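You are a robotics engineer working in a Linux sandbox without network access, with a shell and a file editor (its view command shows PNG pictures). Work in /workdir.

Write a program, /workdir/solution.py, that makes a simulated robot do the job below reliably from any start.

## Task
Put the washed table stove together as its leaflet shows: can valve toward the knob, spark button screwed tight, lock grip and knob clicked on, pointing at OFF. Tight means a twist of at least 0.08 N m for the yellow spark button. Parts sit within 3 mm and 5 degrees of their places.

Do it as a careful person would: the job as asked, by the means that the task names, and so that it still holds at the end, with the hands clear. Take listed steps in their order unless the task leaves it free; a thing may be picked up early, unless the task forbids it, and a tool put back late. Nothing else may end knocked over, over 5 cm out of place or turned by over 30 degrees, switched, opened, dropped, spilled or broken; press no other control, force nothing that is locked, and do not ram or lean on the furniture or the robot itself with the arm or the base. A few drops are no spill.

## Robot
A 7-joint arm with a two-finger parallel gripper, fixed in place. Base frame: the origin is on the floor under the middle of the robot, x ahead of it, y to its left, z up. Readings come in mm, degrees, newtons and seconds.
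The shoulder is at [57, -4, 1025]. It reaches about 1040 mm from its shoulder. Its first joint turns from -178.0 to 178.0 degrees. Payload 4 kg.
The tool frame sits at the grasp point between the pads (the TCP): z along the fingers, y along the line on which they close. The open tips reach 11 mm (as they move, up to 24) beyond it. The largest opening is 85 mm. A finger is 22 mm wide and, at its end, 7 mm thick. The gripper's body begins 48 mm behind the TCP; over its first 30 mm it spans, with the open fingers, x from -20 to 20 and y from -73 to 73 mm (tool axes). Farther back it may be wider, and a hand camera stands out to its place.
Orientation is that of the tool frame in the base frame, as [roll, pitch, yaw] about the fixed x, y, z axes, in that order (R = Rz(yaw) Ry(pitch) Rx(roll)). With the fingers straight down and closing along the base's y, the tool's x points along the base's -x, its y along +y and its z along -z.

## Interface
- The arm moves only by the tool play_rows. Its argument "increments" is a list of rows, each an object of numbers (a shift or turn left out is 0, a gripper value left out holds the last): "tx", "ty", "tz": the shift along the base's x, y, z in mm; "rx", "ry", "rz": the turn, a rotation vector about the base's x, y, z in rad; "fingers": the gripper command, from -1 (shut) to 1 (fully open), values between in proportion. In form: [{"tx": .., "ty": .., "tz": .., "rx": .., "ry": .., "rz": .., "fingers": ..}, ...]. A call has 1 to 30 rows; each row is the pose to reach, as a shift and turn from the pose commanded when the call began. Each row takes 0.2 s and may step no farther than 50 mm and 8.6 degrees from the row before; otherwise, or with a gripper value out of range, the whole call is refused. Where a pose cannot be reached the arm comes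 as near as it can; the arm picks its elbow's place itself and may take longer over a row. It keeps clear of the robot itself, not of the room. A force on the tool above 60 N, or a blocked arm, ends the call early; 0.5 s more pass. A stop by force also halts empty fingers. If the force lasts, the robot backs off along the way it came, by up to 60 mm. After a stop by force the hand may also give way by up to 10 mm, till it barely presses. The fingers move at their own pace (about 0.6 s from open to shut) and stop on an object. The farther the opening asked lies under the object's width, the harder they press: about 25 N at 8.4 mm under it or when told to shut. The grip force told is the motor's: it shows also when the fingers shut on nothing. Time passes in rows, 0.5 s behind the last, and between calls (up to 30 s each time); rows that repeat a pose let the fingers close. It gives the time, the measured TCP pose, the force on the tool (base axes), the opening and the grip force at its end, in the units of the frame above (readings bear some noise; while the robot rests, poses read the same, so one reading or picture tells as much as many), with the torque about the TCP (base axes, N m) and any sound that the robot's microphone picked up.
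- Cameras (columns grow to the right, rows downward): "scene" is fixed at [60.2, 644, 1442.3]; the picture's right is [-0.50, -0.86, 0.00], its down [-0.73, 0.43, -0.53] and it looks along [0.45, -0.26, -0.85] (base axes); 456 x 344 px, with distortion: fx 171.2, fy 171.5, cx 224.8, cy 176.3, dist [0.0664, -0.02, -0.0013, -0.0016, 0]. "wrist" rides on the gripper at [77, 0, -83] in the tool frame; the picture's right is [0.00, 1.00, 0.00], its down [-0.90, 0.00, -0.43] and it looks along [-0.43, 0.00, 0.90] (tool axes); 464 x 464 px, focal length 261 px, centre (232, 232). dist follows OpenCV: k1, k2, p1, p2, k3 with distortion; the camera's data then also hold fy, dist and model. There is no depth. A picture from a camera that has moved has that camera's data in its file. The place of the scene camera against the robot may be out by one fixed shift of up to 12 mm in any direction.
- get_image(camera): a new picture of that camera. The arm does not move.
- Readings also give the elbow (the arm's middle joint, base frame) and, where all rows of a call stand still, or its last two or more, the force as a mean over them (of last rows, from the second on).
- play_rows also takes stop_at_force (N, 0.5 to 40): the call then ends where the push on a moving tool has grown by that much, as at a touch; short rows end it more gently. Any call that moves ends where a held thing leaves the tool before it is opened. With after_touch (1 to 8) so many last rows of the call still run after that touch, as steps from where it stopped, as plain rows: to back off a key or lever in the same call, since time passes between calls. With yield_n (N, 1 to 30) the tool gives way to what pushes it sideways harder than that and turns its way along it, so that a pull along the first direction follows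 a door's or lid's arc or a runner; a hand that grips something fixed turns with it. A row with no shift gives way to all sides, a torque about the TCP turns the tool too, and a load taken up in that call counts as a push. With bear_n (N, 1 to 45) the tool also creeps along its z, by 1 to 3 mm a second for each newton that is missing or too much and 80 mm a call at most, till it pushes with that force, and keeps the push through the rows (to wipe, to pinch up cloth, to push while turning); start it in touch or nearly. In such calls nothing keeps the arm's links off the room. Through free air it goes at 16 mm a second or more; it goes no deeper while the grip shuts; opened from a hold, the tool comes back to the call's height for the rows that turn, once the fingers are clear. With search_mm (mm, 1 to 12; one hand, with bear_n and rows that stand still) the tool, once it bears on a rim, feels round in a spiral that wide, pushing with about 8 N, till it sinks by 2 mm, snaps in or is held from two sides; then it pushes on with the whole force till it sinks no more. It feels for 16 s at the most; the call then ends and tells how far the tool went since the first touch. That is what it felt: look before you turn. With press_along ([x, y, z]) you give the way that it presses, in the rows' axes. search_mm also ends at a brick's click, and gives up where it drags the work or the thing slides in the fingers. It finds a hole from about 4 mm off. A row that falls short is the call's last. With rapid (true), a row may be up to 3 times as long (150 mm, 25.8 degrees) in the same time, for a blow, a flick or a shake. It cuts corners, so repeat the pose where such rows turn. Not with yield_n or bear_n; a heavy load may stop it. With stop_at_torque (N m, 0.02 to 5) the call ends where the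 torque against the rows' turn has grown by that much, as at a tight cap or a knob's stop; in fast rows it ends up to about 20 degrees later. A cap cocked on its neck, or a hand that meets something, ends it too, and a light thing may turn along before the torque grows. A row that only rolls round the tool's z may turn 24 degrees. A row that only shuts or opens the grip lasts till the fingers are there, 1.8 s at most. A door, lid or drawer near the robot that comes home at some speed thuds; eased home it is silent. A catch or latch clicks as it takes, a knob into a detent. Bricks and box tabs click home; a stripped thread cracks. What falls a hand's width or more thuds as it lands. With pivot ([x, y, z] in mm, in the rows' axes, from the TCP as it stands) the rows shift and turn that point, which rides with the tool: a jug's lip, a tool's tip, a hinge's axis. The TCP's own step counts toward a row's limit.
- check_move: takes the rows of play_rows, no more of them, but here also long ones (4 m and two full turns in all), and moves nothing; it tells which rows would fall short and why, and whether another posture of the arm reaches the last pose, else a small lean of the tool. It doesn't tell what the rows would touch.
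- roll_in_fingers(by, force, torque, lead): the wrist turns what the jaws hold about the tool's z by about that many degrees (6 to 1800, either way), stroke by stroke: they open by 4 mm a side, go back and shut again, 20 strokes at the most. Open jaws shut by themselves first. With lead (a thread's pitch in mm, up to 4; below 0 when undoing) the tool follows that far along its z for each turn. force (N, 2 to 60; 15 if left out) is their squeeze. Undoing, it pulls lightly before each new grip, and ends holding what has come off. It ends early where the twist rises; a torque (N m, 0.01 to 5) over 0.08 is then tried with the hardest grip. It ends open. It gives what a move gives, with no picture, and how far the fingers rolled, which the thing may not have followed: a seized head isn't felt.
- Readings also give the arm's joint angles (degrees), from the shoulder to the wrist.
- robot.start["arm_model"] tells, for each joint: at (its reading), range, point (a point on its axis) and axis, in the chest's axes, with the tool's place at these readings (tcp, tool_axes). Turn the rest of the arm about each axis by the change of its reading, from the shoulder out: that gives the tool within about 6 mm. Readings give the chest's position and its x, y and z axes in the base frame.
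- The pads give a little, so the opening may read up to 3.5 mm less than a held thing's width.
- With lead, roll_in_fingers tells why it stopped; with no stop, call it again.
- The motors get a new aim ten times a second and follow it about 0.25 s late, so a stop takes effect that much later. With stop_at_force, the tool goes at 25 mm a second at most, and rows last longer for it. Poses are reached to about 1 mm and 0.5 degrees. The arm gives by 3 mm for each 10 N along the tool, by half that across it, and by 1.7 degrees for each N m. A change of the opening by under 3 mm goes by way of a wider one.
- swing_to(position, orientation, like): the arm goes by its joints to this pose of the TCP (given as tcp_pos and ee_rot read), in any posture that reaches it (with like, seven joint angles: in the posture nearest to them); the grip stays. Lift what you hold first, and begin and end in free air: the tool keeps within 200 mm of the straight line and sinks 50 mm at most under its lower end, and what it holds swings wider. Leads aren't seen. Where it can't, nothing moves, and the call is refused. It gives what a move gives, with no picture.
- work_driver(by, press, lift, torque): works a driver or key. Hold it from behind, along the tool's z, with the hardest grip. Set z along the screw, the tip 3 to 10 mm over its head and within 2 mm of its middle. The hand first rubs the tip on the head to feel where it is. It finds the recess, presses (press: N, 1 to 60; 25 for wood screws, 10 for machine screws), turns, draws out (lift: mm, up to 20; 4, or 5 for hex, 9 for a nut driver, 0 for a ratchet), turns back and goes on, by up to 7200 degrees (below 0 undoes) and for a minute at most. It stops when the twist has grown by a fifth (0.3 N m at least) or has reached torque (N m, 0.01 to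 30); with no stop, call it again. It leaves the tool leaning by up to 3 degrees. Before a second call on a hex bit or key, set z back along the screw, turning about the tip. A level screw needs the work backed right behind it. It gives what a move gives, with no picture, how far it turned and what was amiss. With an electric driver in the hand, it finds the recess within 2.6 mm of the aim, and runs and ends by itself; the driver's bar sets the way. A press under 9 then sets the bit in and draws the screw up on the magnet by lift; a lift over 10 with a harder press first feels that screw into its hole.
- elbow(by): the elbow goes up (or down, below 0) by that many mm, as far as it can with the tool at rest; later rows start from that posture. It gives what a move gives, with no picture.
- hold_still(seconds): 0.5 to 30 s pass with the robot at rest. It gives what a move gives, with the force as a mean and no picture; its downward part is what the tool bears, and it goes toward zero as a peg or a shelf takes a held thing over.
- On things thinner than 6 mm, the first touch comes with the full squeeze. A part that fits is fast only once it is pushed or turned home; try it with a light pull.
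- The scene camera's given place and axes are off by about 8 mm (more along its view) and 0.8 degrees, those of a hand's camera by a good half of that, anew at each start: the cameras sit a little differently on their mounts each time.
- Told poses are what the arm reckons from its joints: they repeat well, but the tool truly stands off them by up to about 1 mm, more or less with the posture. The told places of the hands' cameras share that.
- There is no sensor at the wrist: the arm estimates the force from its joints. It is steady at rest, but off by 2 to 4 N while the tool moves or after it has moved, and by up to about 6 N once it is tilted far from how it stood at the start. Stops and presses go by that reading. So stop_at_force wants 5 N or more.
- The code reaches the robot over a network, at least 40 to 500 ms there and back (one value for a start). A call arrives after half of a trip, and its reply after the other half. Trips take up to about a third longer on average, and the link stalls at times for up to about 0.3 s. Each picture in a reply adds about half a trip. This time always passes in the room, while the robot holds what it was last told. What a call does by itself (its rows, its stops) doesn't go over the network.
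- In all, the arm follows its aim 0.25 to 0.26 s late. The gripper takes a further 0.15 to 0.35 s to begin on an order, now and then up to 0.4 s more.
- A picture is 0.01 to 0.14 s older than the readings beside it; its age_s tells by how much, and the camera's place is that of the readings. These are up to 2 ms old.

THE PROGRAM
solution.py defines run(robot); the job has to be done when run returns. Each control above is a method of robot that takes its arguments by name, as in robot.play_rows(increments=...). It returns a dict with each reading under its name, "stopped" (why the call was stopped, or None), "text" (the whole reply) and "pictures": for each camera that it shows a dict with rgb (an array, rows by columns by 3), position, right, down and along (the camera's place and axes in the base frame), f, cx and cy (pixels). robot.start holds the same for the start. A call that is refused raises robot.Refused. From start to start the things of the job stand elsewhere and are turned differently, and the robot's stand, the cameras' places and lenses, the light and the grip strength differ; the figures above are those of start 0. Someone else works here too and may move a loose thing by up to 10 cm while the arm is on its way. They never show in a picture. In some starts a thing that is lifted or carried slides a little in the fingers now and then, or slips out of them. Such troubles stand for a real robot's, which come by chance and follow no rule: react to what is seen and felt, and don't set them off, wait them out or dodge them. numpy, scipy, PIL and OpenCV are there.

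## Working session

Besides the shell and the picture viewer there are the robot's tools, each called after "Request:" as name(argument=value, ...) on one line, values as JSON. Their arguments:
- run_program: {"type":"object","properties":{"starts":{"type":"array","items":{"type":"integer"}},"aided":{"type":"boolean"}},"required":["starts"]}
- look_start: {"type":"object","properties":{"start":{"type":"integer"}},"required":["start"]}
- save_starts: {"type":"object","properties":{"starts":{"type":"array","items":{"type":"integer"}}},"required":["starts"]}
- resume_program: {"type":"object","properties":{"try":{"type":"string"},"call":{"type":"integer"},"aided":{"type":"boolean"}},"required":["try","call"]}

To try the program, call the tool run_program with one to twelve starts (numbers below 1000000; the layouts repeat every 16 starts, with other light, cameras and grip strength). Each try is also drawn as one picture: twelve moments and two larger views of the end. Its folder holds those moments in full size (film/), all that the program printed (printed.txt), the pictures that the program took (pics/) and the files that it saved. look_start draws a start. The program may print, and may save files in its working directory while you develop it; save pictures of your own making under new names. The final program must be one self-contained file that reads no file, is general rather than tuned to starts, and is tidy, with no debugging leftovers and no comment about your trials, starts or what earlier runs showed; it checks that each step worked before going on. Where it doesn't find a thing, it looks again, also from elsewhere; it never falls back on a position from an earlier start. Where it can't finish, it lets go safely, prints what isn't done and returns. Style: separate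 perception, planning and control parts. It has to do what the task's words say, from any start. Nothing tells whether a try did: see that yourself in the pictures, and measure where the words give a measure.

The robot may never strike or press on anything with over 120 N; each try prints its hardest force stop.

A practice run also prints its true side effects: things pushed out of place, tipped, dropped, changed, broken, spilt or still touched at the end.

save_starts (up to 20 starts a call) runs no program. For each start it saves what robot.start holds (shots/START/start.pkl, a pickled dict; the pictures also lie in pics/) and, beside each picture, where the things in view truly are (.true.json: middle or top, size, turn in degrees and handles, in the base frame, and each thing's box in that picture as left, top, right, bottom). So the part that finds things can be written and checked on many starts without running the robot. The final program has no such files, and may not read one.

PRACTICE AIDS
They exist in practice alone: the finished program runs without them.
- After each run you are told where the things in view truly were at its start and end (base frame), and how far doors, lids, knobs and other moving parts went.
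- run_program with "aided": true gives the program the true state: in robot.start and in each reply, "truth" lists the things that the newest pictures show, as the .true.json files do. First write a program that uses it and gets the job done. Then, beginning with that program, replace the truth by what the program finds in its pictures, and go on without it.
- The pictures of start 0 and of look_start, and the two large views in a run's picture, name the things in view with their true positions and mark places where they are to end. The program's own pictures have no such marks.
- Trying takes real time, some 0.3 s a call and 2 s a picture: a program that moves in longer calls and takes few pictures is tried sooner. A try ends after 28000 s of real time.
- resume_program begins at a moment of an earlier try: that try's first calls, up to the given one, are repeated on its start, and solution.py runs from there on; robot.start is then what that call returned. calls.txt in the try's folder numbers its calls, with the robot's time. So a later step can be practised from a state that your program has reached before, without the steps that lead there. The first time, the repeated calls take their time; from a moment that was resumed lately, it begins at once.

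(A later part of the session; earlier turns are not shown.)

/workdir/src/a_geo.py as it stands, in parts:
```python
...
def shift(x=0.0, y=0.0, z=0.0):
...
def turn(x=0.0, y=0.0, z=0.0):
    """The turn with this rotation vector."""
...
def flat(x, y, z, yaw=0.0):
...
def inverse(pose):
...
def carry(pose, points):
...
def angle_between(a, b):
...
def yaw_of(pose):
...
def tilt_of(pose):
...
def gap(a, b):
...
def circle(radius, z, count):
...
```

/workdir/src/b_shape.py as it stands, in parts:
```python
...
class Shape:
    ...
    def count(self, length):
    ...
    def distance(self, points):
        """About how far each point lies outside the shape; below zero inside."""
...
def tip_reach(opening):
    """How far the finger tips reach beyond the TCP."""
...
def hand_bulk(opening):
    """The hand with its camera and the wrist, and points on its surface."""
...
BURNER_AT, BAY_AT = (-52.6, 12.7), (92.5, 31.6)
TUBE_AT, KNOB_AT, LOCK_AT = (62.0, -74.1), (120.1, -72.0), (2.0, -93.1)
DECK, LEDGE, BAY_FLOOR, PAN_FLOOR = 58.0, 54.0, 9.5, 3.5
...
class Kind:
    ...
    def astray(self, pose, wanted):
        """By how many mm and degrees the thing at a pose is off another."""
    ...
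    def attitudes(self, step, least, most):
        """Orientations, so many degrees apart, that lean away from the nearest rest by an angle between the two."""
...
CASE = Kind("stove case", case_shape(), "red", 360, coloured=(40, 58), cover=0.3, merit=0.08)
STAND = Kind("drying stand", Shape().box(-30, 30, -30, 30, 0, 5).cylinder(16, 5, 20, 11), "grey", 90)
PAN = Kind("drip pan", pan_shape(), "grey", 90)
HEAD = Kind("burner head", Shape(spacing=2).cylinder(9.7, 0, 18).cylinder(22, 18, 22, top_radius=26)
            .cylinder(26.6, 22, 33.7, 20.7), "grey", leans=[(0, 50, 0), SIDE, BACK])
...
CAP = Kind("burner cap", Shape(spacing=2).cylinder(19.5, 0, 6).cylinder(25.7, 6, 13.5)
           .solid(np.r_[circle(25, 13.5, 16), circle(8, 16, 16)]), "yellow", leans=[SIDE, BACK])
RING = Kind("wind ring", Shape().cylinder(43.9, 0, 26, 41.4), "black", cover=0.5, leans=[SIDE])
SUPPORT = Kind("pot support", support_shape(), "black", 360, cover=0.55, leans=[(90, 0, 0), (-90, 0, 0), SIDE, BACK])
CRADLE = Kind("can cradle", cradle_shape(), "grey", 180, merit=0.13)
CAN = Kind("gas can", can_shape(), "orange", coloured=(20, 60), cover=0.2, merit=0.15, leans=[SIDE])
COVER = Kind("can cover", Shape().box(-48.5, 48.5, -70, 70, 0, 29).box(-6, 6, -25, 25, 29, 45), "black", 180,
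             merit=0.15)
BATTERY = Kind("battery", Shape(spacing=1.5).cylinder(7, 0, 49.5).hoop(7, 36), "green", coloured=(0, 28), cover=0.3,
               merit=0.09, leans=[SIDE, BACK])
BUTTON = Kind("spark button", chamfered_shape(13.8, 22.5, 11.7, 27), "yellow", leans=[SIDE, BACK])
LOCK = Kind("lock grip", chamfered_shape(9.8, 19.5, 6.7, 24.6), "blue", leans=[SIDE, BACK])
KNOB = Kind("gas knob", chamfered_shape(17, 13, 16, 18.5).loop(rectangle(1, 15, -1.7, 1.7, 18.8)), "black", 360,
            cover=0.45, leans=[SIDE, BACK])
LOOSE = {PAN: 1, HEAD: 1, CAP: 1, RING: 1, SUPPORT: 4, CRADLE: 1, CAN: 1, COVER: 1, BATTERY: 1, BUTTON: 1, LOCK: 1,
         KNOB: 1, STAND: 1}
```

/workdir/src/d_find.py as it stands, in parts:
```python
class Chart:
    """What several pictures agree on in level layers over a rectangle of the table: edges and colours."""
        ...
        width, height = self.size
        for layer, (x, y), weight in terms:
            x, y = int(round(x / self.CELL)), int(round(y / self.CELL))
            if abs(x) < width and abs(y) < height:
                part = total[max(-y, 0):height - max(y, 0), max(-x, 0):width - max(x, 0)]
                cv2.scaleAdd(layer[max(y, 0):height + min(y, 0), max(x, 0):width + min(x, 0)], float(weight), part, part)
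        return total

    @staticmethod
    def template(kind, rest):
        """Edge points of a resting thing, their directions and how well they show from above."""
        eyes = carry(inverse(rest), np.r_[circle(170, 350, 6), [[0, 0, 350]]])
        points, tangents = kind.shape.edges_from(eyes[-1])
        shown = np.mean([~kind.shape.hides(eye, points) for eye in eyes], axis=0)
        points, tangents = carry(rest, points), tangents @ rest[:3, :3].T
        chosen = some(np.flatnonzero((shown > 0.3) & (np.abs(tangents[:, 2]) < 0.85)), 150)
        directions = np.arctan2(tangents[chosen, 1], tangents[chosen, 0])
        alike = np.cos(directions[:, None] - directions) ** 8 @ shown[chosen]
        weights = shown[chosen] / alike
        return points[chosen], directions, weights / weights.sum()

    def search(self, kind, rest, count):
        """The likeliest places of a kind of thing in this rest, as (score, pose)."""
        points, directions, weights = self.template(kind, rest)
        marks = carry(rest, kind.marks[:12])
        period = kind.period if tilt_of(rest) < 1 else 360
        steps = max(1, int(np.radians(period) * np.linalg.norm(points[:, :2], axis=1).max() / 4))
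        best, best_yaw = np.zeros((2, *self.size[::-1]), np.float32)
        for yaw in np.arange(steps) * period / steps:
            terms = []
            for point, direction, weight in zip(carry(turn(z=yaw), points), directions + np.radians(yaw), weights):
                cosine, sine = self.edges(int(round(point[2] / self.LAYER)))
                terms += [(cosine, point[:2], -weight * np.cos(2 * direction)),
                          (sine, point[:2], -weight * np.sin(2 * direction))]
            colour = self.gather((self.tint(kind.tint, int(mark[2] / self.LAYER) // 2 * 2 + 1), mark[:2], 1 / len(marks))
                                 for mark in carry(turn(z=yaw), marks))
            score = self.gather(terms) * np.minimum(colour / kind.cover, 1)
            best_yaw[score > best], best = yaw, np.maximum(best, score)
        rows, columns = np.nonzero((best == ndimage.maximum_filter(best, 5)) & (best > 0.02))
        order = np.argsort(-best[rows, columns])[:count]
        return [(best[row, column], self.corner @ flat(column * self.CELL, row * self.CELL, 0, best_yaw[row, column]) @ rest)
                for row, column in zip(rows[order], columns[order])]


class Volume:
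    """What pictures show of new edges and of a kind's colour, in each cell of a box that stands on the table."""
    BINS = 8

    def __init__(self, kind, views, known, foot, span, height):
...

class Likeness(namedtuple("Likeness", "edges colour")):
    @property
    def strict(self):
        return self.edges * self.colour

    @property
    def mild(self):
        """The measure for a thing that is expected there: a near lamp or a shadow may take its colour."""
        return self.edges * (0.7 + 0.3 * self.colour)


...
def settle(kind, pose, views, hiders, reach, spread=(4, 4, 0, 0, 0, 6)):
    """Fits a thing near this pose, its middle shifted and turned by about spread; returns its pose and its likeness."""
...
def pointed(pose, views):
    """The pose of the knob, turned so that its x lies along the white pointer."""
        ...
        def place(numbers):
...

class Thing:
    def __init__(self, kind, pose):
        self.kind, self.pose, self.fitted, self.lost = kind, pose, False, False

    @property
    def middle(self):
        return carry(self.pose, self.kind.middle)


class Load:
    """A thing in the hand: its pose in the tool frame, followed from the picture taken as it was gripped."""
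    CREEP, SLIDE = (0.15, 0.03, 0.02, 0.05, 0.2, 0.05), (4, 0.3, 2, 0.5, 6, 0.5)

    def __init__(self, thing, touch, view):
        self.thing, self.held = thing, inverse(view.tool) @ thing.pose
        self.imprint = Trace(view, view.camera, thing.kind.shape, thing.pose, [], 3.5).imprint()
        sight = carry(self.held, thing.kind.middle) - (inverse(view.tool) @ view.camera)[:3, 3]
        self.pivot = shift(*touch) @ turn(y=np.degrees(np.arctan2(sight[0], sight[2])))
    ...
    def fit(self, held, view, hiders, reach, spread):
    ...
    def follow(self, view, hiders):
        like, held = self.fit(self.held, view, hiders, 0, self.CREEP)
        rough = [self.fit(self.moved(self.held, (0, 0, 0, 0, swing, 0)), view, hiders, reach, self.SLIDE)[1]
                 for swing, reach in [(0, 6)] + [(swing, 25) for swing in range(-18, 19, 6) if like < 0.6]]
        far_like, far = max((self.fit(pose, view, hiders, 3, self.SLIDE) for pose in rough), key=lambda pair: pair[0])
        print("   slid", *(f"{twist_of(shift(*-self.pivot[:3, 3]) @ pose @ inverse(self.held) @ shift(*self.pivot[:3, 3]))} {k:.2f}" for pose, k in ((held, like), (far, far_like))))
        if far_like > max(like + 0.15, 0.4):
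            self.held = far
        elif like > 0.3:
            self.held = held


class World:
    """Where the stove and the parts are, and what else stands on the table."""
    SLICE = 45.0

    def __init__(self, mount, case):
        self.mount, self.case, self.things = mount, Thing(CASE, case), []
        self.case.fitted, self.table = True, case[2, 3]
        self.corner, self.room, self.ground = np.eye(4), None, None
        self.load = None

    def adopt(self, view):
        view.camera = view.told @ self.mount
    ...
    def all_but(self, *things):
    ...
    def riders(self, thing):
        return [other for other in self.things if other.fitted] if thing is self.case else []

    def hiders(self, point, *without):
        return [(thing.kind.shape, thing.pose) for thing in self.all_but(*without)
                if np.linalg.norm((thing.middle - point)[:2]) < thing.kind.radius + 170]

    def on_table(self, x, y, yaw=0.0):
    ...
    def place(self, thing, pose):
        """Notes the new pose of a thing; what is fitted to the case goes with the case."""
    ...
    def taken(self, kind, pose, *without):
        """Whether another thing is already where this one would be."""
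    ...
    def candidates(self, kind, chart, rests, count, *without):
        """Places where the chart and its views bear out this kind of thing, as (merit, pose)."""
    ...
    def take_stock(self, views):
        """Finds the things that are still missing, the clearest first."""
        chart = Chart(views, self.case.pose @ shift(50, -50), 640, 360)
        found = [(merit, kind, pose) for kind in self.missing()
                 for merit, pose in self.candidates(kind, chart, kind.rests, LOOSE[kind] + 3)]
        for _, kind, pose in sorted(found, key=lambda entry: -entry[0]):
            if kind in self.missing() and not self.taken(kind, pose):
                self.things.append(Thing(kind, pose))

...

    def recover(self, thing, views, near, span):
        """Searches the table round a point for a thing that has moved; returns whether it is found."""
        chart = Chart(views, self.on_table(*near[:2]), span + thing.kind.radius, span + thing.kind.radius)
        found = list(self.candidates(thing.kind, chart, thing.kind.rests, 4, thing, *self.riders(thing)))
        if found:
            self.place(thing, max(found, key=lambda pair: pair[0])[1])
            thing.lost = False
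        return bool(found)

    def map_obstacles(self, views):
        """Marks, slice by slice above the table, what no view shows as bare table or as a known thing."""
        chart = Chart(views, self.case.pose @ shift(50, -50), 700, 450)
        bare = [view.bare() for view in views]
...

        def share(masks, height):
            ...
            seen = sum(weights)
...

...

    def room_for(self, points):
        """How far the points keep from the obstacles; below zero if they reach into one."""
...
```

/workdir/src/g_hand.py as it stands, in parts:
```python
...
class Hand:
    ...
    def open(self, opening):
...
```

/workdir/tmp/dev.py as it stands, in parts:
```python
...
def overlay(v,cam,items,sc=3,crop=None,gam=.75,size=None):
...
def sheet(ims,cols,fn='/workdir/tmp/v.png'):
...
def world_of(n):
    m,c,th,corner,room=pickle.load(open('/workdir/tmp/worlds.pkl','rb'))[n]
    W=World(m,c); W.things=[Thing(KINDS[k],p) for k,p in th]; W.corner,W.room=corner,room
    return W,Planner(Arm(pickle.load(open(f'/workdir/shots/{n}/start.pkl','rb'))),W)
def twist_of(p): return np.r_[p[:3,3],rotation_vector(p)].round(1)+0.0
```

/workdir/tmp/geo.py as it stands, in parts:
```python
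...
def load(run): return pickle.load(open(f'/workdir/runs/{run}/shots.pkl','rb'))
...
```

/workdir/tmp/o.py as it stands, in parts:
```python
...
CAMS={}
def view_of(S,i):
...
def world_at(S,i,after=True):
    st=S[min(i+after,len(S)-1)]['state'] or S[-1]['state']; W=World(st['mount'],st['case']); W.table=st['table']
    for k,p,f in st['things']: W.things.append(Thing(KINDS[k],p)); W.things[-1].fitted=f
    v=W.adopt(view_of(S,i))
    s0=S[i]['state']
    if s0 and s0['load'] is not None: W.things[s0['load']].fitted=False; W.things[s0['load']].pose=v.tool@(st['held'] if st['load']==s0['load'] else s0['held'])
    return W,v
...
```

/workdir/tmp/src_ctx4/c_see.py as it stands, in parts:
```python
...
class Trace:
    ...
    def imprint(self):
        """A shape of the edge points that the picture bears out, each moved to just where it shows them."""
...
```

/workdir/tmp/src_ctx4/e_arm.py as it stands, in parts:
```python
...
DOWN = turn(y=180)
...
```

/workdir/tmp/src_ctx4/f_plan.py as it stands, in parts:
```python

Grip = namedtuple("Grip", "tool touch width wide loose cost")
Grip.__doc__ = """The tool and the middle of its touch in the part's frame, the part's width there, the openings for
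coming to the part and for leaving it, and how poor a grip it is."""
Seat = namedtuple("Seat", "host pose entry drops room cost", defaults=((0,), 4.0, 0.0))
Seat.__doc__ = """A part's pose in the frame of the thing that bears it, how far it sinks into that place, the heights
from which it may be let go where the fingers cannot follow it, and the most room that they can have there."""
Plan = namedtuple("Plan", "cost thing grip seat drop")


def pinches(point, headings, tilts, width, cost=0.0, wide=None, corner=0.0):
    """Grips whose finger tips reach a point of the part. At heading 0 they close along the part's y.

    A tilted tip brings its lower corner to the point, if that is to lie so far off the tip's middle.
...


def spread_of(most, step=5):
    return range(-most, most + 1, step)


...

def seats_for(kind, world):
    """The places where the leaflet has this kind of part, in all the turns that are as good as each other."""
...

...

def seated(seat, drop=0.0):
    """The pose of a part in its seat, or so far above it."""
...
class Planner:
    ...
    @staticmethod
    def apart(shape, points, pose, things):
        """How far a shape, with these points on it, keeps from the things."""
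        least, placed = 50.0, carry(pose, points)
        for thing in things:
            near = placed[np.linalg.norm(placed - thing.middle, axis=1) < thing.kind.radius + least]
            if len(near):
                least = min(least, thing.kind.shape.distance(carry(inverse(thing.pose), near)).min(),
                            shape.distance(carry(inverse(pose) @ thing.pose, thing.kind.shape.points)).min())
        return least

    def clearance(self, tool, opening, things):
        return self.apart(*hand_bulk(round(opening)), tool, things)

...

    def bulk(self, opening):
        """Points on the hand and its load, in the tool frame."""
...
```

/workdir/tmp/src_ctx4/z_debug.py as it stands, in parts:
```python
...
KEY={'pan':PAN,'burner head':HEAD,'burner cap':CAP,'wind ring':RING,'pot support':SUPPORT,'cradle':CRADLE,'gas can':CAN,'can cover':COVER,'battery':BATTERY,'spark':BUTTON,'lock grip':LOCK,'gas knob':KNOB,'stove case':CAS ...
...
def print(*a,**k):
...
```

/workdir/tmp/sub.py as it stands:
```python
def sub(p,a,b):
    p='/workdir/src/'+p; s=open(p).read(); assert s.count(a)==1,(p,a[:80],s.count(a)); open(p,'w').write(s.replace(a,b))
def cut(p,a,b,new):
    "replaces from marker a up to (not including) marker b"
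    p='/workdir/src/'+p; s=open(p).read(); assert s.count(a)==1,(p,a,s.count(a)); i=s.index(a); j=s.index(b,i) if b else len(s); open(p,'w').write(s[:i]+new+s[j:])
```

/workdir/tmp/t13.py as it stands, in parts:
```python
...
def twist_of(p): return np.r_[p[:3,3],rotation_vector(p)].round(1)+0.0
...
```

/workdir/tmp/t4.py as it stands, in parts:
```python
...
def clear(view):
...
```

```bash
cd /workdir/tmp && python - <<'E'
from sub import *
sub('d_find.py','''class Thing:
    def __init__(self, kind, pose):
        self.kind, self.pose, self.fitted, self.lost = kind, pose, False, False

    @property
    def middle(self):
        return carry(self.pose, self.kind.middle)
''','''class Thing:
    """A thing on the table. home is where it was first seen, and seat the place that it is fitted into."""

    def __init__(self, kind, pose, lost=False):
        self.kind, self.pose, self.lost = kind, pose, lost
        self.home, self.seat = None if lost else pose, None

    @property
    def middle(self):
        return carry(self.pose, self.kind.middle)
''')
sub('d_find.py','''        print("   slid", *(f"{twist_of(shift(*-self.pivot[:3, 3]) @ pose @ inverse(self.held) @ shift(*self.pivot[:3, 3]))} {k:.2f}" for pose, k in ((held, like), (far, far_like))))
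        if far_like > max(like + 0.15, 0.4):
''','''        if far_like > max(like + 0.1 + 4 / (len(self.imprint.points) + 1), 0.4):
''')
sub('d_find.py','''        self.case.fitted, self.table = True, case[2, 3]
        self.corner, self.room, self.ground = np.eye(4), None, None
        self.load = None
''','''        self.table, self.load, self.phantoms = case[2, 3], None, []
        self.corner, self.room, self.ground = np.eye(4), None, None
''')
sub('d_find.py','''        return [other for other in self.things if other.fitted] if thing is self.case else []

    def hiders(self, point, *without):
        return [(thing.kind.shape, thing.pose) for thing in self.all_but(*without)
                if np.linalg.norm((thing.middle - point)[:2]) < thing.kind.radius + 170]
''','''        return [other for other in self.things if other.seat] if thing is self.case else []

    def near(self, point, distance, *without):
        return [thing for thing in self.all_but(*without)
                if np.linalg.norm((thing.middle - point)[:2]) < thing.kind.radius + distance]

    def hiders(self, point, *without):
        return [(thing.kind.shape, thing.pose) for thing in self.near(point, 170, *without)]
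''')
sub('d_find.py','self.candidates(kind, chart, kind.rests, LOOSE[kind] + 3)','self.candidates(kind, chart, kind.usual_rests, LOOSE[kind] + 3)')
cut('d_find.py','    def recover(self','    def map_obstacles','''    def recover_case(self, views):
        """Searches for the stove round where it was; returns whether it is found."""
        chart = Chart(views, self.on_table(*self.case.middle[:2]), 130 + CASE.radius, 130 + CASE.radius)
        found = list(self.candidates(CASE, chart, CASE.rests, 4, self.case, *self.riders(self.case)))
        if found:
            self.place(self.case, max(found, key=lambda pair: pair[0])[1])
        return bool(found)

    def rested(self, kind, pose):
        """The pose laid exactly into a rest on the table that it is near, or None."""
        for rest in kind.rests:
            error, middle = pose @ inverse(rest), carry(rest, kind.middle)
            x, y, z = carry(pose, kind.middle)
            if tilt_of(error) < 3 + 200 / kind.radius and abs(z - self.table - middle[2]) < 3.5:
                return self.on_table(x, y, yaw_of(error)) @ shift(*-middle[:2]) @ rest
        return None

    def examine(self, thing, rough, views):
        """Fits a thing freely near a rough pose; returns how well the views bear it out, and its pose."""
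        kind, pose, hiders = thing.kind, rough, self.hiders(carry(rough, thing.kind.middle), thing)
        for reach in (6, 3):
            pose, like = settle(kind, pose, views, hiders, reach, (4, 4, 4) + (200 / kind.radius,) * 3)
        if kind.round and tilt_of(pose) > 1:
            pose = pose @ turn(z=np.degrees(np.arctan2(-pose[2, 1], -pose[2, 0])))
        if (rested := self.rested(kind, pose)) is not None:
            rested, rested_like = settle(kind, rested, views, hiders, 3)
            if rested_like.edges > like.edges - 0.06:
                pose, like = rested, rested_like
        doubt = sum(np.linalg.norm(point - carry(pose, kind.middle)) < 15 for point in self.phantoms)
        return 0.0 if self.taken(kind, pose, thing) else like.strict - 0.1 * doubt, pose

    def recover(self, thing, views, point, span=140):
        """Searches round a point for a thing that may lie in any way; returns whether it is found."""
        kind, near = thing.kind, self.near(point, span + 60, thing)
        height = max([carry(other.pose, other.kind.corners)[:, 2].max() - self.table for other in near] + [0])
        volume = Volume(kind, views, [(other.kind.shape, other.pose) for other in near], np.r_[point[:2], self.table],
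                        span, min(height, 100) + kind.radius + 10)
        step, tried, fits = np.degrees(2.4 * volume.cell / kind.radius), [], [(0.0, None)]
        for least, most in ((0, 20), (20, 50)):
            found = sorted(map(volume.search, kind.attitudes(step, least, most)), key=lambda pair: -pair[0])
            fresh = (pose for score, pose in found[:300] if score > 0.8 * found[0][0]
                     and all(max(np.divide(kind.astray(pose, other), (8, 16))) > 1 for other in tried)
                     and not self.taken(kind, pose, thing))
            for pose in itertools.islice(fresh, 12):
                tried.append(pose)
                fits.append(self.examine(thing, pose, views))
            like, pose = max(fits, key=lambda fit: fit[0])
            if like > 0.62:
                break
        if like > 0.42:
            thing.pose, thing.lost = pointed(pose, views) if kind is KNOB and tilt_of(pose) < 50 else pose, False
        return like > 0.42

''')
s=open('o.py').read().replace("W.things[-1].fitted=f","W.things[-1].seat=f or None").replace("W.things[s0['load']].fitted=False","W.things[s0['load']].seat=None"); open('o.py','w').write(s)
E
cat > t16.py <<'E'
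# general search on recorded views: run, picture indices, kind word, [nth thing]
from o import *
import time
def test(run,ids,word,point=None,nth=None,hide=True):
    S=pickle.load(open(glob.glob(f'/workdir/runs/{run}*')[0]+'/shots.pkl','rb')); CAMS.clear()
    W,_=world_at(S,ids[-1],False); V=[W.adopt(view_of(S,i)) for i in ids]
    c=[t for t in W.things if word in t.kind.name]; aim=V[1].camera; P=aim[:3,3]+aim[:3,2]*(780-aim[2,3])/aim[2,2] if point is None else np.array(point,float)
    th=min(c,key=lambda t:np.linalg.norm(t.middle-P)) if nth is None else c[nth]; th.lost=True; old=th.pose
    log=[]; ex=World.examine
    def spy(s,t,r,v): o=ex(s,t,r,v); log.append((round(o[0],2),int(tilt_of(r)),int(tilt_of(o[1])),carry(o[1],t.kind.middle).round().astype(int).tolist())); return o
    World.examine=spy; t=time.time(); ok=W.recover(th,V,P); World.examine=ex
    tr=[t for v in ids for t in S[v]['truth'] or [] for k,K in KEY.items() if k in t['name'] and K is th.kind]; tr=min(tr,key=lambda t:np.linalg.norm(th.middle-t['centre'])) if tr else None
    print(run,word,ok,f'{time.time()-t:.1f}s',th.middle,'tilt',round(tilt_of(th.pose),1),'truth',tr and (tr['centre'],tr['tilt'])); print('    ',log[:7])
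    return [overlay(v,v.camera,[(th.kind.shape,th.pose)],size=220) for v in V]
if __name__=='__main__':
    ims=test('016_start1',[22,23,22],'pan')+test('016_start2',[18,19,18],'pan')+test('016_start3',[39,40,39],'ring')
    for w in ('can cover','gas can','battery','spark','lock','knob'): ims+=test('017',[96,97,98],w)
    sheet(ims,6)
E
OMP_NUM_THREADS=1 timeout 570 python t16.py
```

```text
016_start1 pan True 11.3s [292.94 627.03 820.26] tilt 3.4 truth ([293.0, 627.0, 822.0], 4)
     [(np.float64(0.6), 2, 3, [293, 627, 820]), (np.float64(0.52), 7, 6, [294, 627, 818]), (np.float64(0.49), 8, 9, [296, 625, 819]), (np.float64(0.32), 6, 4, [301, 633, 810]), (np.float64(0.42), 16, 15, [294, 627, 823]), (np.float64(0.28), 19, 19, [415, 745, 817]), (np.float64(0.26), 4, 3, [405, 708, 832])]
016_start2 pan True 4.4s [168.   759.85 748.59] tilt 0.0 truth ([167.0, 759.0, 749.0], 0)
     [(np.float64(0.81), 2, 0, [168, 760, 749]), (np.float64(0.81), 7, 0, [168, 760, 749]), (np.float64(0.48), 4, 5, [169, 760, 747]), (np.float64(0.81), 11, 0, [168, 760, 749]), (np.float64(0.62), 14, 10, [168, 759, 750]), (np.float64(0.49), 10, 10, [168, 758, 745]), (np.float64(0.47), 2, 3, [169, 758, 745])]
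016_start3 ring True 1.2s [201.65 677.64 752.5 ] tilt 0.0 truth ([201.0, 677.0, 753.0], 0)
     [(np.float64(0.86), 4, 0, [202, 678, 753]), (np.float64(0.72), 16, 7, [202, 679, 752]), (np.float64(0.88), 15, 0, [202, 678, 753]), (np.float64(0.87), 17, 0, [202, 678, 753])]
017 can cover False 4.5s [705.   389.36 762.19] tilt 0.0 truth ([704.0, 389.0, 762.0], 0)
     [(np.float64(0.19), 3, 6, [320, 148, 794]), (np.float64(0.17), 18, 22, [320, 156, 786]), (np.float64(0.19), 18, 16, [295, 135, 763]), (np.float64(0.16), 11, 11, [320, 162, 808]), (np.float64(0.18), 12, 16, [325, 142, 796]), (np.float64(0.13), 12, 13, [312, 149, 769]), (np.float64(0.17), 8, 6, [294, 134, 767])]
017 gas can True 1.0s [431.47 281.39 804.44] tilt 0.0 truth ([430.0, 282.0, 805.0], 0)
     [(np.float64(0.82), 4, 0, [431, 281, 804]), (np.float64(0.34), 16, 15, [430, 286, 809]), (np.float64(0.27), 18, 17, [429, 285, 819]), (np.float64(0.35), 13, 9, [425, 281, 811])]
017 battery True 3.0s [480.29 143.81 794.09] tilt 34.6 truth ([484.0, 119.0, 765.0], 0)
     [(np.float64(0.0), 85, 90, [427, 373, 747]), (np.float64(0.0), 73, 76, [388, 377, 756]), (np.float64(0.0), 98, 99, [387, 377, 756]), (np.float64(0.0), 81, 71, [387, 377, 754]), (np.float64(0.0), 93, 95, [426, 374, 744]), (np.float64(0.0), 90, 91, [387, 377, 754]), (np.float64(0.01), 96, 90, [350, 137, 747])]
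017 spark False 2.3s [422.69 127.05 753.19] tilt 0.0 truth ([422.0, 127.0, 753.0], 0)
     [(np.float64(0.0), 82, 89, [339, 182, 784]), (np.float64(0.0), 92, 97, [346, 182, 819]), (np.float64(0.0), 94, 101, [299, 238, 834]), (np.float64(0.07), 96, 112, [426, 193, 800]), (np.float64(0.0), 75, 75, [324, 160, 756]), (np.float64(0.0), 90, 101, [317, 183, 769]), (np.float64(0.0), 95, 94, [322, 182, 769])]
017 lock True 1.4s [507.7  154.14 747.2 ] tilt 176.1 truth ([506.0, 155.0, 752.0], 0)
     [(np.float64(0.83), 160, 176, [508, 154, 747]), (np.float64(0.84), 171, 176, [508, 154, 747]), (np.float64(0.76), 8, 0, [508, 155, 752]), (np.float64(0.76), 15, 0, [508, 155, 752]), (np.float64(0.76), 19, 0, [508, 155, 752]), (np.float64(0.59), 109, 104, [507, 159, 758]), (np.float64(0.61), 102, 113, [506, 158, 758])]
017 knob True 1.5s [392.91 184.48 745.42] tilt 176.2 truth ([392.0, 185.0, 749.0], 0)
     [(np.float64(0.8), 164, 176, [393, 184, 745]), (np.float64(0.8), 172, 176, [393, 184, 745]), (np.float64(0.79), 7, 0, [393, 184, 749]), (np.float64(0.72), 18, 0, [393, 185, 749]), (np.float64(0.8), 161, 176, [393, 185, 745]), (np.float64(0.75), 15, 0, [393, 185, 749]), (np.float64(0.8), 167, 176, [393, 184, 745])]
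```

```bash
cd /workdir/tmp && python - <<'E'
from sub import *
sub('d_find.py','''class Load:''','''def apart(shape, points, pose, things):
    """How far a shape, with these points on it, keeps from the things."""
    least, placed = 50.0, carry(pose, points)
    for thing in things:
        near = placed[np.linalg.norm(placed - thing.middle, axis=1) < thing.kind.radius + least]
        if len(near):
            least = min(least, thing.kind.shape.distance(carry(inverse(thing.pose), near)).min(),
                        shape.distance(carry(inverse(pose) @ thing.pose, thing.kind.shape.points)).min())
    return least


class Load:''')
cut('d_find.py','    def examine(self','    def map_obstacles','''    def doubt(self, thing, pose):
        """How unlikely it is that a thing lies so: afloat, sunk into something, upside down, or where none was felt."""
        kind, middle = thing.kind, carry(pose, thing.kind.middle)
        height = carry(pose, kind.corners)[:, 2].min() - self.table
        afloat = min(height, apart(kind.shape, kind.skin, pose, self.all_but(thing)))
        return (np.clip(0.04 * (afloat - 2.5), 0, 0.3) + max(0, -0.07 * (height + 1.2)) + 0.04 * (tilt_of(pose) > 130)
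                + self.taken(kind, pose, thing) + sum(0.1 * (np.linalg.norm(middle - at) < 15) for at in self.phantoms))

    def examine(self, thing, pose, views):
        """Fits a thing freely near a rough pose; returns how well the views bear it out, and its pose."""
        kind, hiders = thing.kind, self.hiders(carry(pose, thing.kind.middle), thing)
        for reach in (6, 3):
            pose, like = settle(kind, pose, views, hiders, reach, (4, 4, 4) + (200 / kind.radius,) * 3)
        if kind.round and tilt_of(pose) > 1:
            pose = pose @ turn(z=np.degrees(np.arctan2(-pose[2, 1], -pose[2, 0])))
        if (rested := self.rested(kind, pose)) is not None:
            rested, rested_like = settle(kind, rested, views, hiders, 3)
            if rested_like.edges > like.edges - 0.06:
                return rested_like.strict + 0.06 - self.doubt(thing, rested), rested
        return like.strict - self.doubt(thing, pose), pose

    def recover(self, thing, views, point, seats):
        """Searches round a point for a thing that may lie in any way, or in a seat; returns whether it is found."""
        kind, near = thing.kind, self.near(point, self.SPAN + 60, thing)
        height = max([carry(other.pose, other.kind.corners)[:, 2].max() - self.table for other in near] + [0])
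        volume = Volume(kind, views, [(other.kind.shape, other.pose) for other in near], np.r_[point[:2], self.table],
                        self.SPAN, min(height, 100) + kind.radius + 10)
        step, tried, fits = np.degrees(2.4 * volume.cell / kind.radius), [], [(0.0, thing.pose)]
        for seat in seats:
            pose, like = settle(kind, seat, views, self.hiders(seat[:3, 3], thing), 3, SNUG)
            fits.append((like.strict + 0.04, pose))
        for least, most in ((0, 20), (20, 50)):
            found = sorted(map(volume.search, kind.attitudes(step, least, most)), key=lambda pair: -pair[0])
            fresh = (pose for score, pose in found[:300] if score > 0.8 * found[0][0]
                     and all(max(np.divide(kind.astray(pose, other), (8, 16))) > 1 for other in tried)
                     and not self.taken(kind, pose, thing))
            for pose in itertools.islice(fresh, 12):
                tried.append(pose)
                fits.append(self.examine(thing, pose, views))
            fits += [self.examine(thing, pose, views) for _, pose in heapq.nlargest(2, fits, key=lambda fit: fit[0])]
            like, pose = max(fits, key=lambda fit: fit[0])
            if like > 0.65:
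                break
        if like > 0.42:
            thing.pose, thing.lost = pointed(pose, views) if kind is KNOB and tilt_of(pose) < 50 else pose, False
        return like > 0.42

''')
sub('d_find.py','    SLICE = 45.0\n','    SLICE, SPAN = 45.0, 140.0\n')
sub('d_find.py','class Likeness(','SNUG, ASKEW = (0.5, 0.5, 0.15, 0.3, 0.3, 1), (2, 2, 2, 3, 3, 3)\n\n\nclass Likeness(')

# ---------------- planning
cut('f_plan.py','Grip = namedtuple','def pinches','''Grip = namedtuple("Grip", "tool touch width wide loose cost")
Grip.__doc__ = """The tool and the middle of its touch in the part's frame, the part's width there, the openings for
coming to the part and for leaving it, and how poor a grip it is."""
Seat = namedtuple("Seat", "host pose entry caught drops room lean cost", defaults=((0,), 4.0, 66.0, 0.0))
Seat.__doc__ = """A part's pose in the frame of the thing that bears it, how far it sinks into that place, the height
under which it is caught in it, the heights from which it may be let go where the fingers cannot follow it, the most
room that they can have there, and how far they may lean."""
Plan = namedtuple("Plan", "cost thing grip seat drop")
UP = np.array([0.0, 0.0, 1.0])


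''')
cut('f_plan.py','def spread_of','def seats_for','''def clasps(touch, headings, width, lean=(0, 0, 0), cost=0.8):
    """Grips from all round on a point of the part, for when it has fallen over; the pads' ends or corners hold it."""
    for heading, flip, tilt in itertools.product(headings, (0, 180), range(-180, 180, 10)):
        frame = shift(*touch) @ turn(*lean) @ turn(z=heading + flip) @ DOWN @ turn(y=tilt)
        for aside, depth, poor in ((0, 10, 0.0), (0, 4.5, 0.3), (-7, 4, 0.7), (7, 4, 0.7)):
            yield Grip(frame @ shift(aside, 0, depth - tip_reach(width)), np.array(touch), width, min(width + 18, 85),
                       width + 5, cost + poor)


def spread_of(most, step=5):
    return range(-most, most + 1, step)


def upright_grips(kind):
    all_round = range(0, 180, 15)
    if kind is PAN:
        yield from pinches((0, 0, PAN_FLOOR + 1.2), all_round, spread_of(45), 79, corner=8)
    elif kind is HEAD:
        yield from pinches((0, 0, 19), range(0, 180, 10), spread_of(65), 53.5)
    elif kind is CAP:
        yield from pinches((0, 0, 7.5), all_round, spread_of(35), 51.5, corner=8)
    elif kind is RING:
        for heading in range(0, 360, 15):
            for height, cost in ((15, 0.0), (18, 0.6)):
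                point = carry(turn(z=heading), (0, 42, height))
                yield from pinches(point, [heading], [*spread_of(30), -50, -40, 40, 50], 2.6, cost, wide=22)
    elif kind is SUPPORT:
        yield from pinches((11, 0, 28), [0], spread_of(50), 11.5)
    elif kind is CRADLE:
        for side, (height, cost) in itertools.product((-1, 1), ((8, 0.0), (12, 0.5))):
            yield from pinches((side * 28, 0, height), [0], spread_of(30), 76, cost)
            for end in (-32, 32):
                yield from pinches((side * 28, end, height), [0], spread_of(30), 12, cost + 0.5)
    elif kind is CAN:
        for heading, lean, height in itertools.product(range(0, 360, 15), range(50, 131, 5), (70, 80)):
            for flip in (0, 180):
                tips = flat(0, 0, height, heading) @ DOWN @ turn(y=lean) @ turn(z=flip) @ shift(z=7)
                yield Grip(tips @ shift(z=-tip_reach(65)), np.array([0, 0, height]), 65, 85, 70, 0.03 * (height - 70))
    elif kind is COVER:
        yield from pinches((0, 0, 31), [90], spread_of(50), 12, corner=10)
        yield from pinches((0, 0, 32), [0], spread_of(50), 50, 0.7, corner=6)
    elif kind is BATTERY:
        yield from pinches((0, 0, 40), all_round, spread_of(40), 14, corner=6)
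    elif kind is BUTTON:
        yield from pinches((0, 0, 14), all_round, [0], 27.6)
    elif kind is LOCK:
        yield from pinches((0, 0, 8), all_round, spread_of(30), 19.6, corner=6)
    elif kind is KNOB:
        yield from pinches((0, 0, 4), all_round, spread_of(30), 34, corner=6)


WAISTS = {HEAD: (27, 53.5), CAP: (10, 51.5), BATTERY: (41, 14), BUTTON: (14, 27.6), LOCK: (13, 19.6), KNOB: (8, 34)}


@functools.lru_cache(maxsize=None)
def grips_for(kind, fallen):
    grips = list(upright_grips(kind))
    if fallen and kind in WAISTS:
        grips += clasps((0, 0, WAISTS[kind][0]), range(0, 180, 30), WAISTS[kind][1])
    elif fallen and kind is SUPPORT:
        grips += [*clasps((12, 0, 27), [0], 11.5), *clasps((12, 0, 17), [90], 33.5),
                  *clasps((9, 0, 24), [0], 47.7, (90, 0, 0)), *clasps((0, 0, 40), [90], 57.5, cost=1.5)]
    return grips


''')
cut('f_plan.py','def seats_for','def seated','''def seats_for(kind, world, spins=24):
    """The free places that the leaflet has for this kind of part, in all the turns that are as good as each other."""
    def host(wanted):
        return next(thing for thing in world.things if thing.kind is wanted)

    case, any_way = world.case, [turn(z=360 * k / spins) for k in range(spins)]
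    if kind is PAN:
        return [Seat(case, flat(*BURNER_AT, DECK, yaw), 16, 3.5) for yaw in (0, 90, 180, 270)]
    if kind is HEAD:
        return [Seat(case, shift(*BURNER_AT, DECK) @ way, 16, 8) for way in any_way]
    if kind is CAP:
        return [Seat(host(HEAD), shift(z=28) @ way, 6, 3.2, room=0.5) for way in any_way]
    if kind is RING:
        return [Seat(host(PAN), shift(z=PAN_FLOOR) @ way, 6, 3.2, (0, 2, 4), 0.5) for way in any_way]
    if kind is SUPPORT:
        seats = [Seat(host(PAN), turn(z=yaw) @ shift(67.0, 0, PAN_FLOOR), 12, 6) for yaw in (45, 135, 225, 315)]
        return [seat for seat in seats if not any(thing.seat and gap(thing.pose, seated(seat)) < 10 for thing in world.things)]
    if kind is CRADLE:
        return [Seat(case, flat(*BAY_AT, BAY_FLOOR, yaw), 55, 15, (0, 4, 8, 12)) for yaw in (0, 180)]
    if kind is CAN:
        lying_in_bay = shift(*BAY_AT, 45.1) @ turn(x=90) @ shift(z=-64.8)
        return [Seat(case, lying_in_bay @ way, 52, 10, (0, 4, 7, 10), 1.0) for way in any_way]
    if kind is COVER:
        return [Seat(case, flat(*BAY_AT, LEDGE, yaw), 26, 5) for yaw in (0, 180)]
    if kind is BATTERY:
        return [Seat(case, shift(*TUBE_AT, 30.5) @ way, 38, 15, (0, 2, 4, 8, 12), 2.0) for way in any_way]
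    if kind is BUTTON:
        return [Seat(case, shift(*TUBE_AT, 58.5) @ way, 23, 9, lean=8) for way in any_way]
    if kind is LOCK:
        return [Seat(case, shift(*LOCK_AT, 58.5) @ way, 12, 2, lean=31) for way in any_way]
    return [Seat(case, flat(*KNOB_AT, 58.5, -90), 12, 2, lean=31)]


''')
cut('f_plan.py','    @staticmethod\n    def apart','    def bulk','''    @staticmethod
    def clearance(tool, opening, things):
        return apart(*hand_bulk(round(opening)), tool, things)

    @staticmethod
    def risk(clearance, least, ample):
        return np.inf if clearance < least else 3 * max(0.0, (ample - clearance) / (ample - least)) ** 2

    def strain(self, tool, rise):
        return max(self.arm.strain(tool), self.arm.strain(shift(z=rise) @ tool))

    def way_out(self, tool, opening, things):
        """How the open hand best leaves a pose, straight up or else back along its fingers, and its room on that way."""
        def room(way):
            return min(self.clearance(shift(*(way * far)) @ tool, opening, things) for far in (8, 18, 32))

        upward = room(UP)
        backward = room(-tool[:3, 2]) if upward < 1.0 else -np.inf
        return (-tool[:3, 2], backward) if backward > upward + 0.5 else (UP, upward)

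    def table_risk(self, tool, grip):
        height = carry(tool, hand_bulk(round(grip.width))[1])[:, 2].min() - self.world.table
        room = self.world.room_for(carry(tool, hand_bulk(round(grip.wide))[1]))
        return np.inf if height < 1.0 else 0.15 * max(0.0, 15 - room)

    def pick_risk(self, thing, grip):
        tool, world = thing.pose @ grip.tool, self.world
        risk = self.table_risk(tool, grip) + sum(gap(tool, other) < 15 and angle_between(tool, other) < 25
                                                 for other in self.failed)
        if risk < np.inf:
            risk += self.risk(self.clearance(tool, grip.wide, [thing]), 0.2, 1.0)
        if risk < np.inf:
            risk += self.risk(self.clearance(tool, grip.wide, world.all_but(thing)), 0.5, 8.0)
        return risk if risk == np.inf or self.way_out(tool, grip.wide, world.all_but())[1] > 0 else np.inf

    def place_risk(self, thing, plan):
        pose, grip, others = seated(plan.seat, plan.drop), plan.grip, self.world.all_but(thing)
        tool, least = pose @ grip.tool, min(0.0, plan.seat.room - 1.5)
        risk = self.table_risk(tool, grip)
        if risk < np.inf:
            risk += self.risk(min(self.clearance(tool, opening, others) for opening in (grip.width, grip.loose)),
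                              least, plan.seat.room)
        return risk if risk == np.inf or self.way_out(tool, grip.loose, others + [Thing(thing.kind, pose)])[1] > least else np.inf

    def choose(self, thing, seats, most=9.0, held=None):
        """The cheapest way to grip a thing, unless it is held, and bring it to a seat; or None. Dear checks come last."""
        def reachable(plan):
            yield plan._replace(cost=plan.cost + self.strain(thing.pose @ plan.grip.tool, 50))

        def picked(plan):
            risk = self.pick_risk(thing, plan.grip)
            yield plan._replace(cost=plan.cost + risk)
            if risk > 1.0:
                narrow = plan.grip._replace(wide=min(plan.grip.width + 8, 85))
                yield plan._replace(cost=plan.cost + 1.0 + self.pick_risk(thing, narrow), grip=narrow)

        def reached(plan):
            tools = goals @ plan.grip.tool
            for k in np.flatnonzero(-tools[:, 2, 2] > steepness):
                seat, key = seats[k], (plan.grip.width, *np.rint(tools[k, :3] * [20, 20, 20, 0.5] + 0.123).ravel())
                if key not in tried:
                    tried.add(key)
                    cost = plan.cost + seat.cost + self.strain(tools[k], seat.entry + 20)
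                    yield from (plan._replace(cost=cost + 0.08 * drop, seat=seat, drop=drop) for drop in seat.drops)

        def placed(plan):
            yield plan._replace(cost=plan.cost + self.place_risk(thing, plan))

        if not seats:
            return None
        goals, steepness = np.array([seated(seat) for seat in seats]), np.cos(np.radians([seat.lean for seat in seats]))
        stages, order, tried = (reachable, picked, reached, placed), itertools.count(), set()
        grips = [held] if held else [grip for grip in grips_for(thing.kind, tilt_of(thing.pose) > 1)
                                     if thing.pose[2] @ grip.tool[:, 2] < -0.3
                                     and (-goals[:, 2] @ grip.tool[:, 2] > steepness).any()]
        heap = sorted((grip.cost, next(order), 2 if held else 0, Plan(grip.cost, thing, grip, None, 0)) for grip in grips)
        while heap:
            _, _, stage, plan = heapq.heappop(heap)
            if stage == len(stages):
                return plan
            for better in stages[stage](plan):
                if better.cost < most:
                    heapq.heappush(heap, (better.cost, next(order), stage + 1, better))
        return None

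    def spare_spots(self, thing):
        """A few free places on the table, well apart, those first where the arm is most at ease."""
        world, spots, chosen = self.world, [], []
        for x, y in itertools.product(range(-300, 451, 30), range(-275, 51, 25)):
            spot = world.on_table(*carry(world.case.pose, (x, y, 0))[:2])
            around = np.concatenate([carry(spot, circle(share * thing.kind.radius, z, 16)) for share, z in ((1, 8), (0.5, 1))])
            room = min(other.kind.shape.distance(carry(inverse(other.pose), around)).min() for other in world.all_but(thing))
            on_ground = (world.ground @ [*spot[:2, 3], 1]).max() < -0.5 * thing.kind.radius
            if on_ground and min(room, world.room_for(around)) > 8:
                far = abs(np.linalg.norm(spot[:2, 3] - self.arm.shoulder[:2]) - 500)
                spots.append((far / 100 + self.risk(room, 0, 90), len(spots), spot))
        for _, _, spot in sorted(spots):
            if all(gap(spot, other) > 90 for other in chosen):
                chosen.append(spot)
        return chosen[:3]

    def homeward(self, thing):
        """The place where a thing first stood, as a list of one seat if it is still free."""
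        free = thing.home is not None and apart(thing.kind.shape, thing.kind.skin, thing.home, self.world.all_but(thing)) > 3
        return [Seat(None, thing.home, 0, np.inf)] if free else []

    @staticmethod
    def layings(kind, pose, cost):
        """The seats on the table that leave a thing as at this pose, for all that can be seen."""
        spins = range(0, 360, 15) if kind.round and tilt_of(pose) > 1 else [0]
        return [Seat(None, pose @ turn(z=spin), 0, np.inf, cost=cost) for spin in spins]

    def stages(self, thing, seats, spot):
        """The ways to lay a thing on a spot from which new grips bring it to a seat, each with their cost."""
        kind, pose, stages = thing.kind, thing.pose, []
        for rest in kind.rests:
            if tilt_of(rest) > min(tilt_of(pose) + 20, 120):
                continue
            goals, onward = seats + [stage for stage in stages if tilt_of(stage.pose) < tilt_of(rest) - 30], {}
            for yaw in range(0, 360, 30):
                thing.pose, alike = spot @ turn(z=yaw) @ rest, yaw if tilt_of(rest) > 1 else yaw % (kind.period or 1)
                if alike not in onward:
                    onward[alike] = self.choose(thing, goals, 6.0 if tilt_of(rest) < 1 else 11.0)
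                if onward[alike]:
                    stages += self.layings(kind, thing.pose, onward[alike].cost + 2.5)
        thing.pose = pose
        return stages

    def detour(self, thing, seats):
        """The cheapest way to lay a thing on the table so that new grips can bring it to a seat, or None."""
        plans = (self.choose(thing, self.stages(thing, seats, spot), 20.0) for spot in self.spare_spots(thing))
        return next(filter(None, plans), None) or self.choose(thing, [home._replace(cost=8.0) for home in self.homeward(thing)
                                                                      if gap(home.pose, thing.pose) > 5], 20.0)

    def aside(self, thing, held=None):
        """The cheapest way to get a thing to a free place on the table, or None."""
        seats = [seat for spot in self.spare_spots(thing) if held or gap(spot, thing.pose) > 80
                 for rest in thing.kind.rests for yaw in range(0, 360, 30)
                 for seat in self.layings(thing.kind, spot @ turn(z=yaw) @ rest, 1 + tilt_of(rest) / 20)]
        return self.choose(thing, seats + self.homeward(thing) * bool(held), 20.0, held)

    def next_move(self, kind):
        """The best plan that brings a part of this kind to its seat or nearer to it, or that makes room; else None."""
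        world, seats = self.world, seats_for(kind, self.world)
        loose = [thing for thing in world.all_but(world.case) if not thing.seat and thing.kind is not STAND]
        things = [thing for thing in loose if thing.kind is kind]
        things = [thing for thing in things if thing.middle[2] > world.table + 50] or things
        if kind is SUPPORT:
            seats = [max(seats, key=lambda seat: np.linalg.norm(seated(seat)[:3, 3] - self.arm.shoulder))]
        plans = [self.choose(thing, seats) for thing in things if kind is not KNOB or tilt_of(thing.pose) < 50]
        if min((plan.cost for plan in plans if plan), default=np.inf) > 3.0:
            plans += [self.detour(thing, seats) for thing in things]
        best = min(filter(None, plans), key=lambda plan: plan.cost, default=None)
        for thing in things * (not best):
            others = sorted((other for other in world.near(thing.middle, thing.kind.radius + 60, thing) if other in loose),
                            key=lambda other: np.linalg.norm(other.middle - thing.middle) - other.kind.radius)
            best = best or next(filter(None, map(self.aside, others)), None)
        return best

''')
s=open('dev.py').read().replace("W.corner,W.room=corner,room\n","W.corner,W.room=corner,room\n    W.ground=ConvexHull(np.concatenate([carry(t.pose,t.kind.corners)[:,:2] for t in W.all_but()])).equations\n"); open('dev.py','w').write(s)
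s=open('t16.py').read().replace("W.recover(th,V,P)","W.recover(th,V,P,[])").replace("round(o[0],2)","round(float(o[0]),2)"); open('t16.py','w').write(s)
E
cat > t17.py <<'E'
# nominal plans on all layouts
from dev import *
import time
STEPS=[PAN,HEAD,CAP,RING]+[SUPPORT]*4+[CRADLE,CAN,COVER,BATTERY,BUTTON,LOCK,KNOB]
for n in map(int,sys.argv[1:]):
    W,P=world_of(n); out=[]; t0=time.time()
    for t in W.things:
        if t.kind is HEAD and tilt_of(t.pose)>10: t.pose=t.pose@turn(z=np.degrees(np.arctan2(-t.pose[2,1],-t.pose[2,0])))
    for k in STEPS:
        for _ in range(4):
            p=P.next_move(k)
            if not p: out.append(k.name[-5:]+':NONE'); break
            way=P.way_out(p.thing.pose@p.grip.tool,p.grip.wide,W.all_but())[0]
            out.append(f"{p.thing.kind.name[-5:]}:{p.cost:.1f}"+('' if p.seat.host else 'D')+('' if way[2]==1 else 'w')+('n' if p.grip.wide<min(p.grip.width+18,85) else '')); p.thing.pose=seated(p.seat)
            if p.seat.host: p.thing.seat=p.seat; break
    print(n,f'{time.time()-t0:.0f}s',' '.join(out),flush=True)
E
(OMP_NUM_THREADS=1 timeout 560 python t17.py 0 1 2 3 4 5 6 7 > o1.txt 2>&1 &) ; OMP_NUM_THREADS=1 timeout 560 python t17.py 8 9 10 11 12 13 14 15; sleep 5; cat o1.txt
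```

```text
8 47s p pan:0.0  head:0.0 r cap:0.0  ring:0.3 pport:0.1 pport:0.0 pport:0.0 pport:3.2n radle:0.7 s can:2.1 cover:0.1 ttery:0.0 utton:0.1  grip:0.0  knob:0.2
9 48s p pan:0.3  head:0.0 r cap:0.0  ring:0.3 pport:0.1 pport:0.0 pport:0.1 pport:3.0 radle:0.7 s can:1.1 cover:0.0 ttery:2.4 utton:0.4  grip:0.1  knob:0.4
10 46s p pan:0.0  head:0.0 r cap:0.0  ring:0.3 pport:0.1 pport:0.0 pport:0.0 pport:4.0 radle:0.7 s can:2.6 cover:0.0 ttery:0.6 utton:0.0  grip:0.0  knob:0.1
11 43s p pan:0.5  head:0.4 r cap:0.0  ring:0.3 pport:0.2 pport:0.3 pport:0.0 pport:0.1 radle:0.7 s can:1.9 cover:0.2 ttery:3.6 utton:0.9  grip:0.0  knob:0.0
12 31s p pan:0.5  head:0.0 r cap:0.0  ring:0.3 pport:0.2 pport:0.2 pport:0.0 pport:0.1 radle:0.7 s can:0.8 cover:0.8 ttery:0.0 utton:1.0  grip:0.0  knob:0.0
13 39s p pan:0.9  head:2.2 r cap:0.1  ring:0.4 pport:0.4 pport:1.4 pport:0.1 pport:3.4 radle:1.7 s can:0.9 cover:2.6 ttery:0.9 utton:3.5  grip:0.0  knob:0.0
14 39s p pan:0.5  head:0.2 r cap:0.0  ring:0.3 pport:0.2 pport:0.1 pport:0.0 pport:0.0 radle:0.7 s can:1.0 cover:0.0 ttery:0.0 utton:0.1  grip:0.0  knob:0.0
15 63s p pan:0.2  head:4.1 r cap:0.0  ring:0.3 pport:0.1 pport:0.1 pport:0.0 pport:0.0 radle:0.7 s can:0.8 cover:0.0 ttery:0.0 utton:1.7  grip:0.0  knob:0.0
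0 86s p pan:0.5  head:5.4 r cap:0.1  ring:0.4 pport:1.2 pport:3.5D pport:0.9 pport:1.2n pport:7.4 radle:1.4 s can:0.8 cover:0.4 ttery:0.2 utton:0.0  grip:0.0  knob:4.0
1 91s p pan:0.5  head:6.1 r cap:0.0  ring:0.3 pport:0.3 pport:0.3 pport:0.0 pport:1.3 radle:0.7 s can:0.9 cover:0.1 ttery:1.1 utton:0.0  grip:0.2  knob:0.4
2 39s p pan:0.2  head:0.1 r cap:0.0  ring:0.3 pport:0.5 pport:0.0 pport:0.0 pport:0.4 radle:0.7 s can:1.0 cover:0.1 ttery:0.0 utton:0.1  grip:0.0  knob:0.1
3 36s p pan:1.1  head:0.3 r cap:0.1  ring:0.3 pport:0.4 pport:0.6 pport:0.1 pport:0.0 radle:1.3 s can:0.8 cover:0.3 ttery:0.6 utton:0.0  grip:0.0  knob:0.6
4 35s p pan:0.2  head:0.0 r cap:0.0  ring:0.3 pport:0.2 pport:0.3 pport:0.8 pport:2.7 radle:1.2 s can:0.8 cover:0.2 ttery:0.0 utton:0.0  grip:0.1  knob:0.0
5 64s p pan:0.2  head:5.4 r cap:0.0  ring:0.3 pport:0.1 pport:0.4 pport:0.0 pport:0.1 radle:0.9 s can:1.2 cover:4.1D cover:0.2 ttery:0.0 utton:0.0  grip:0.0  knob:0.0
```

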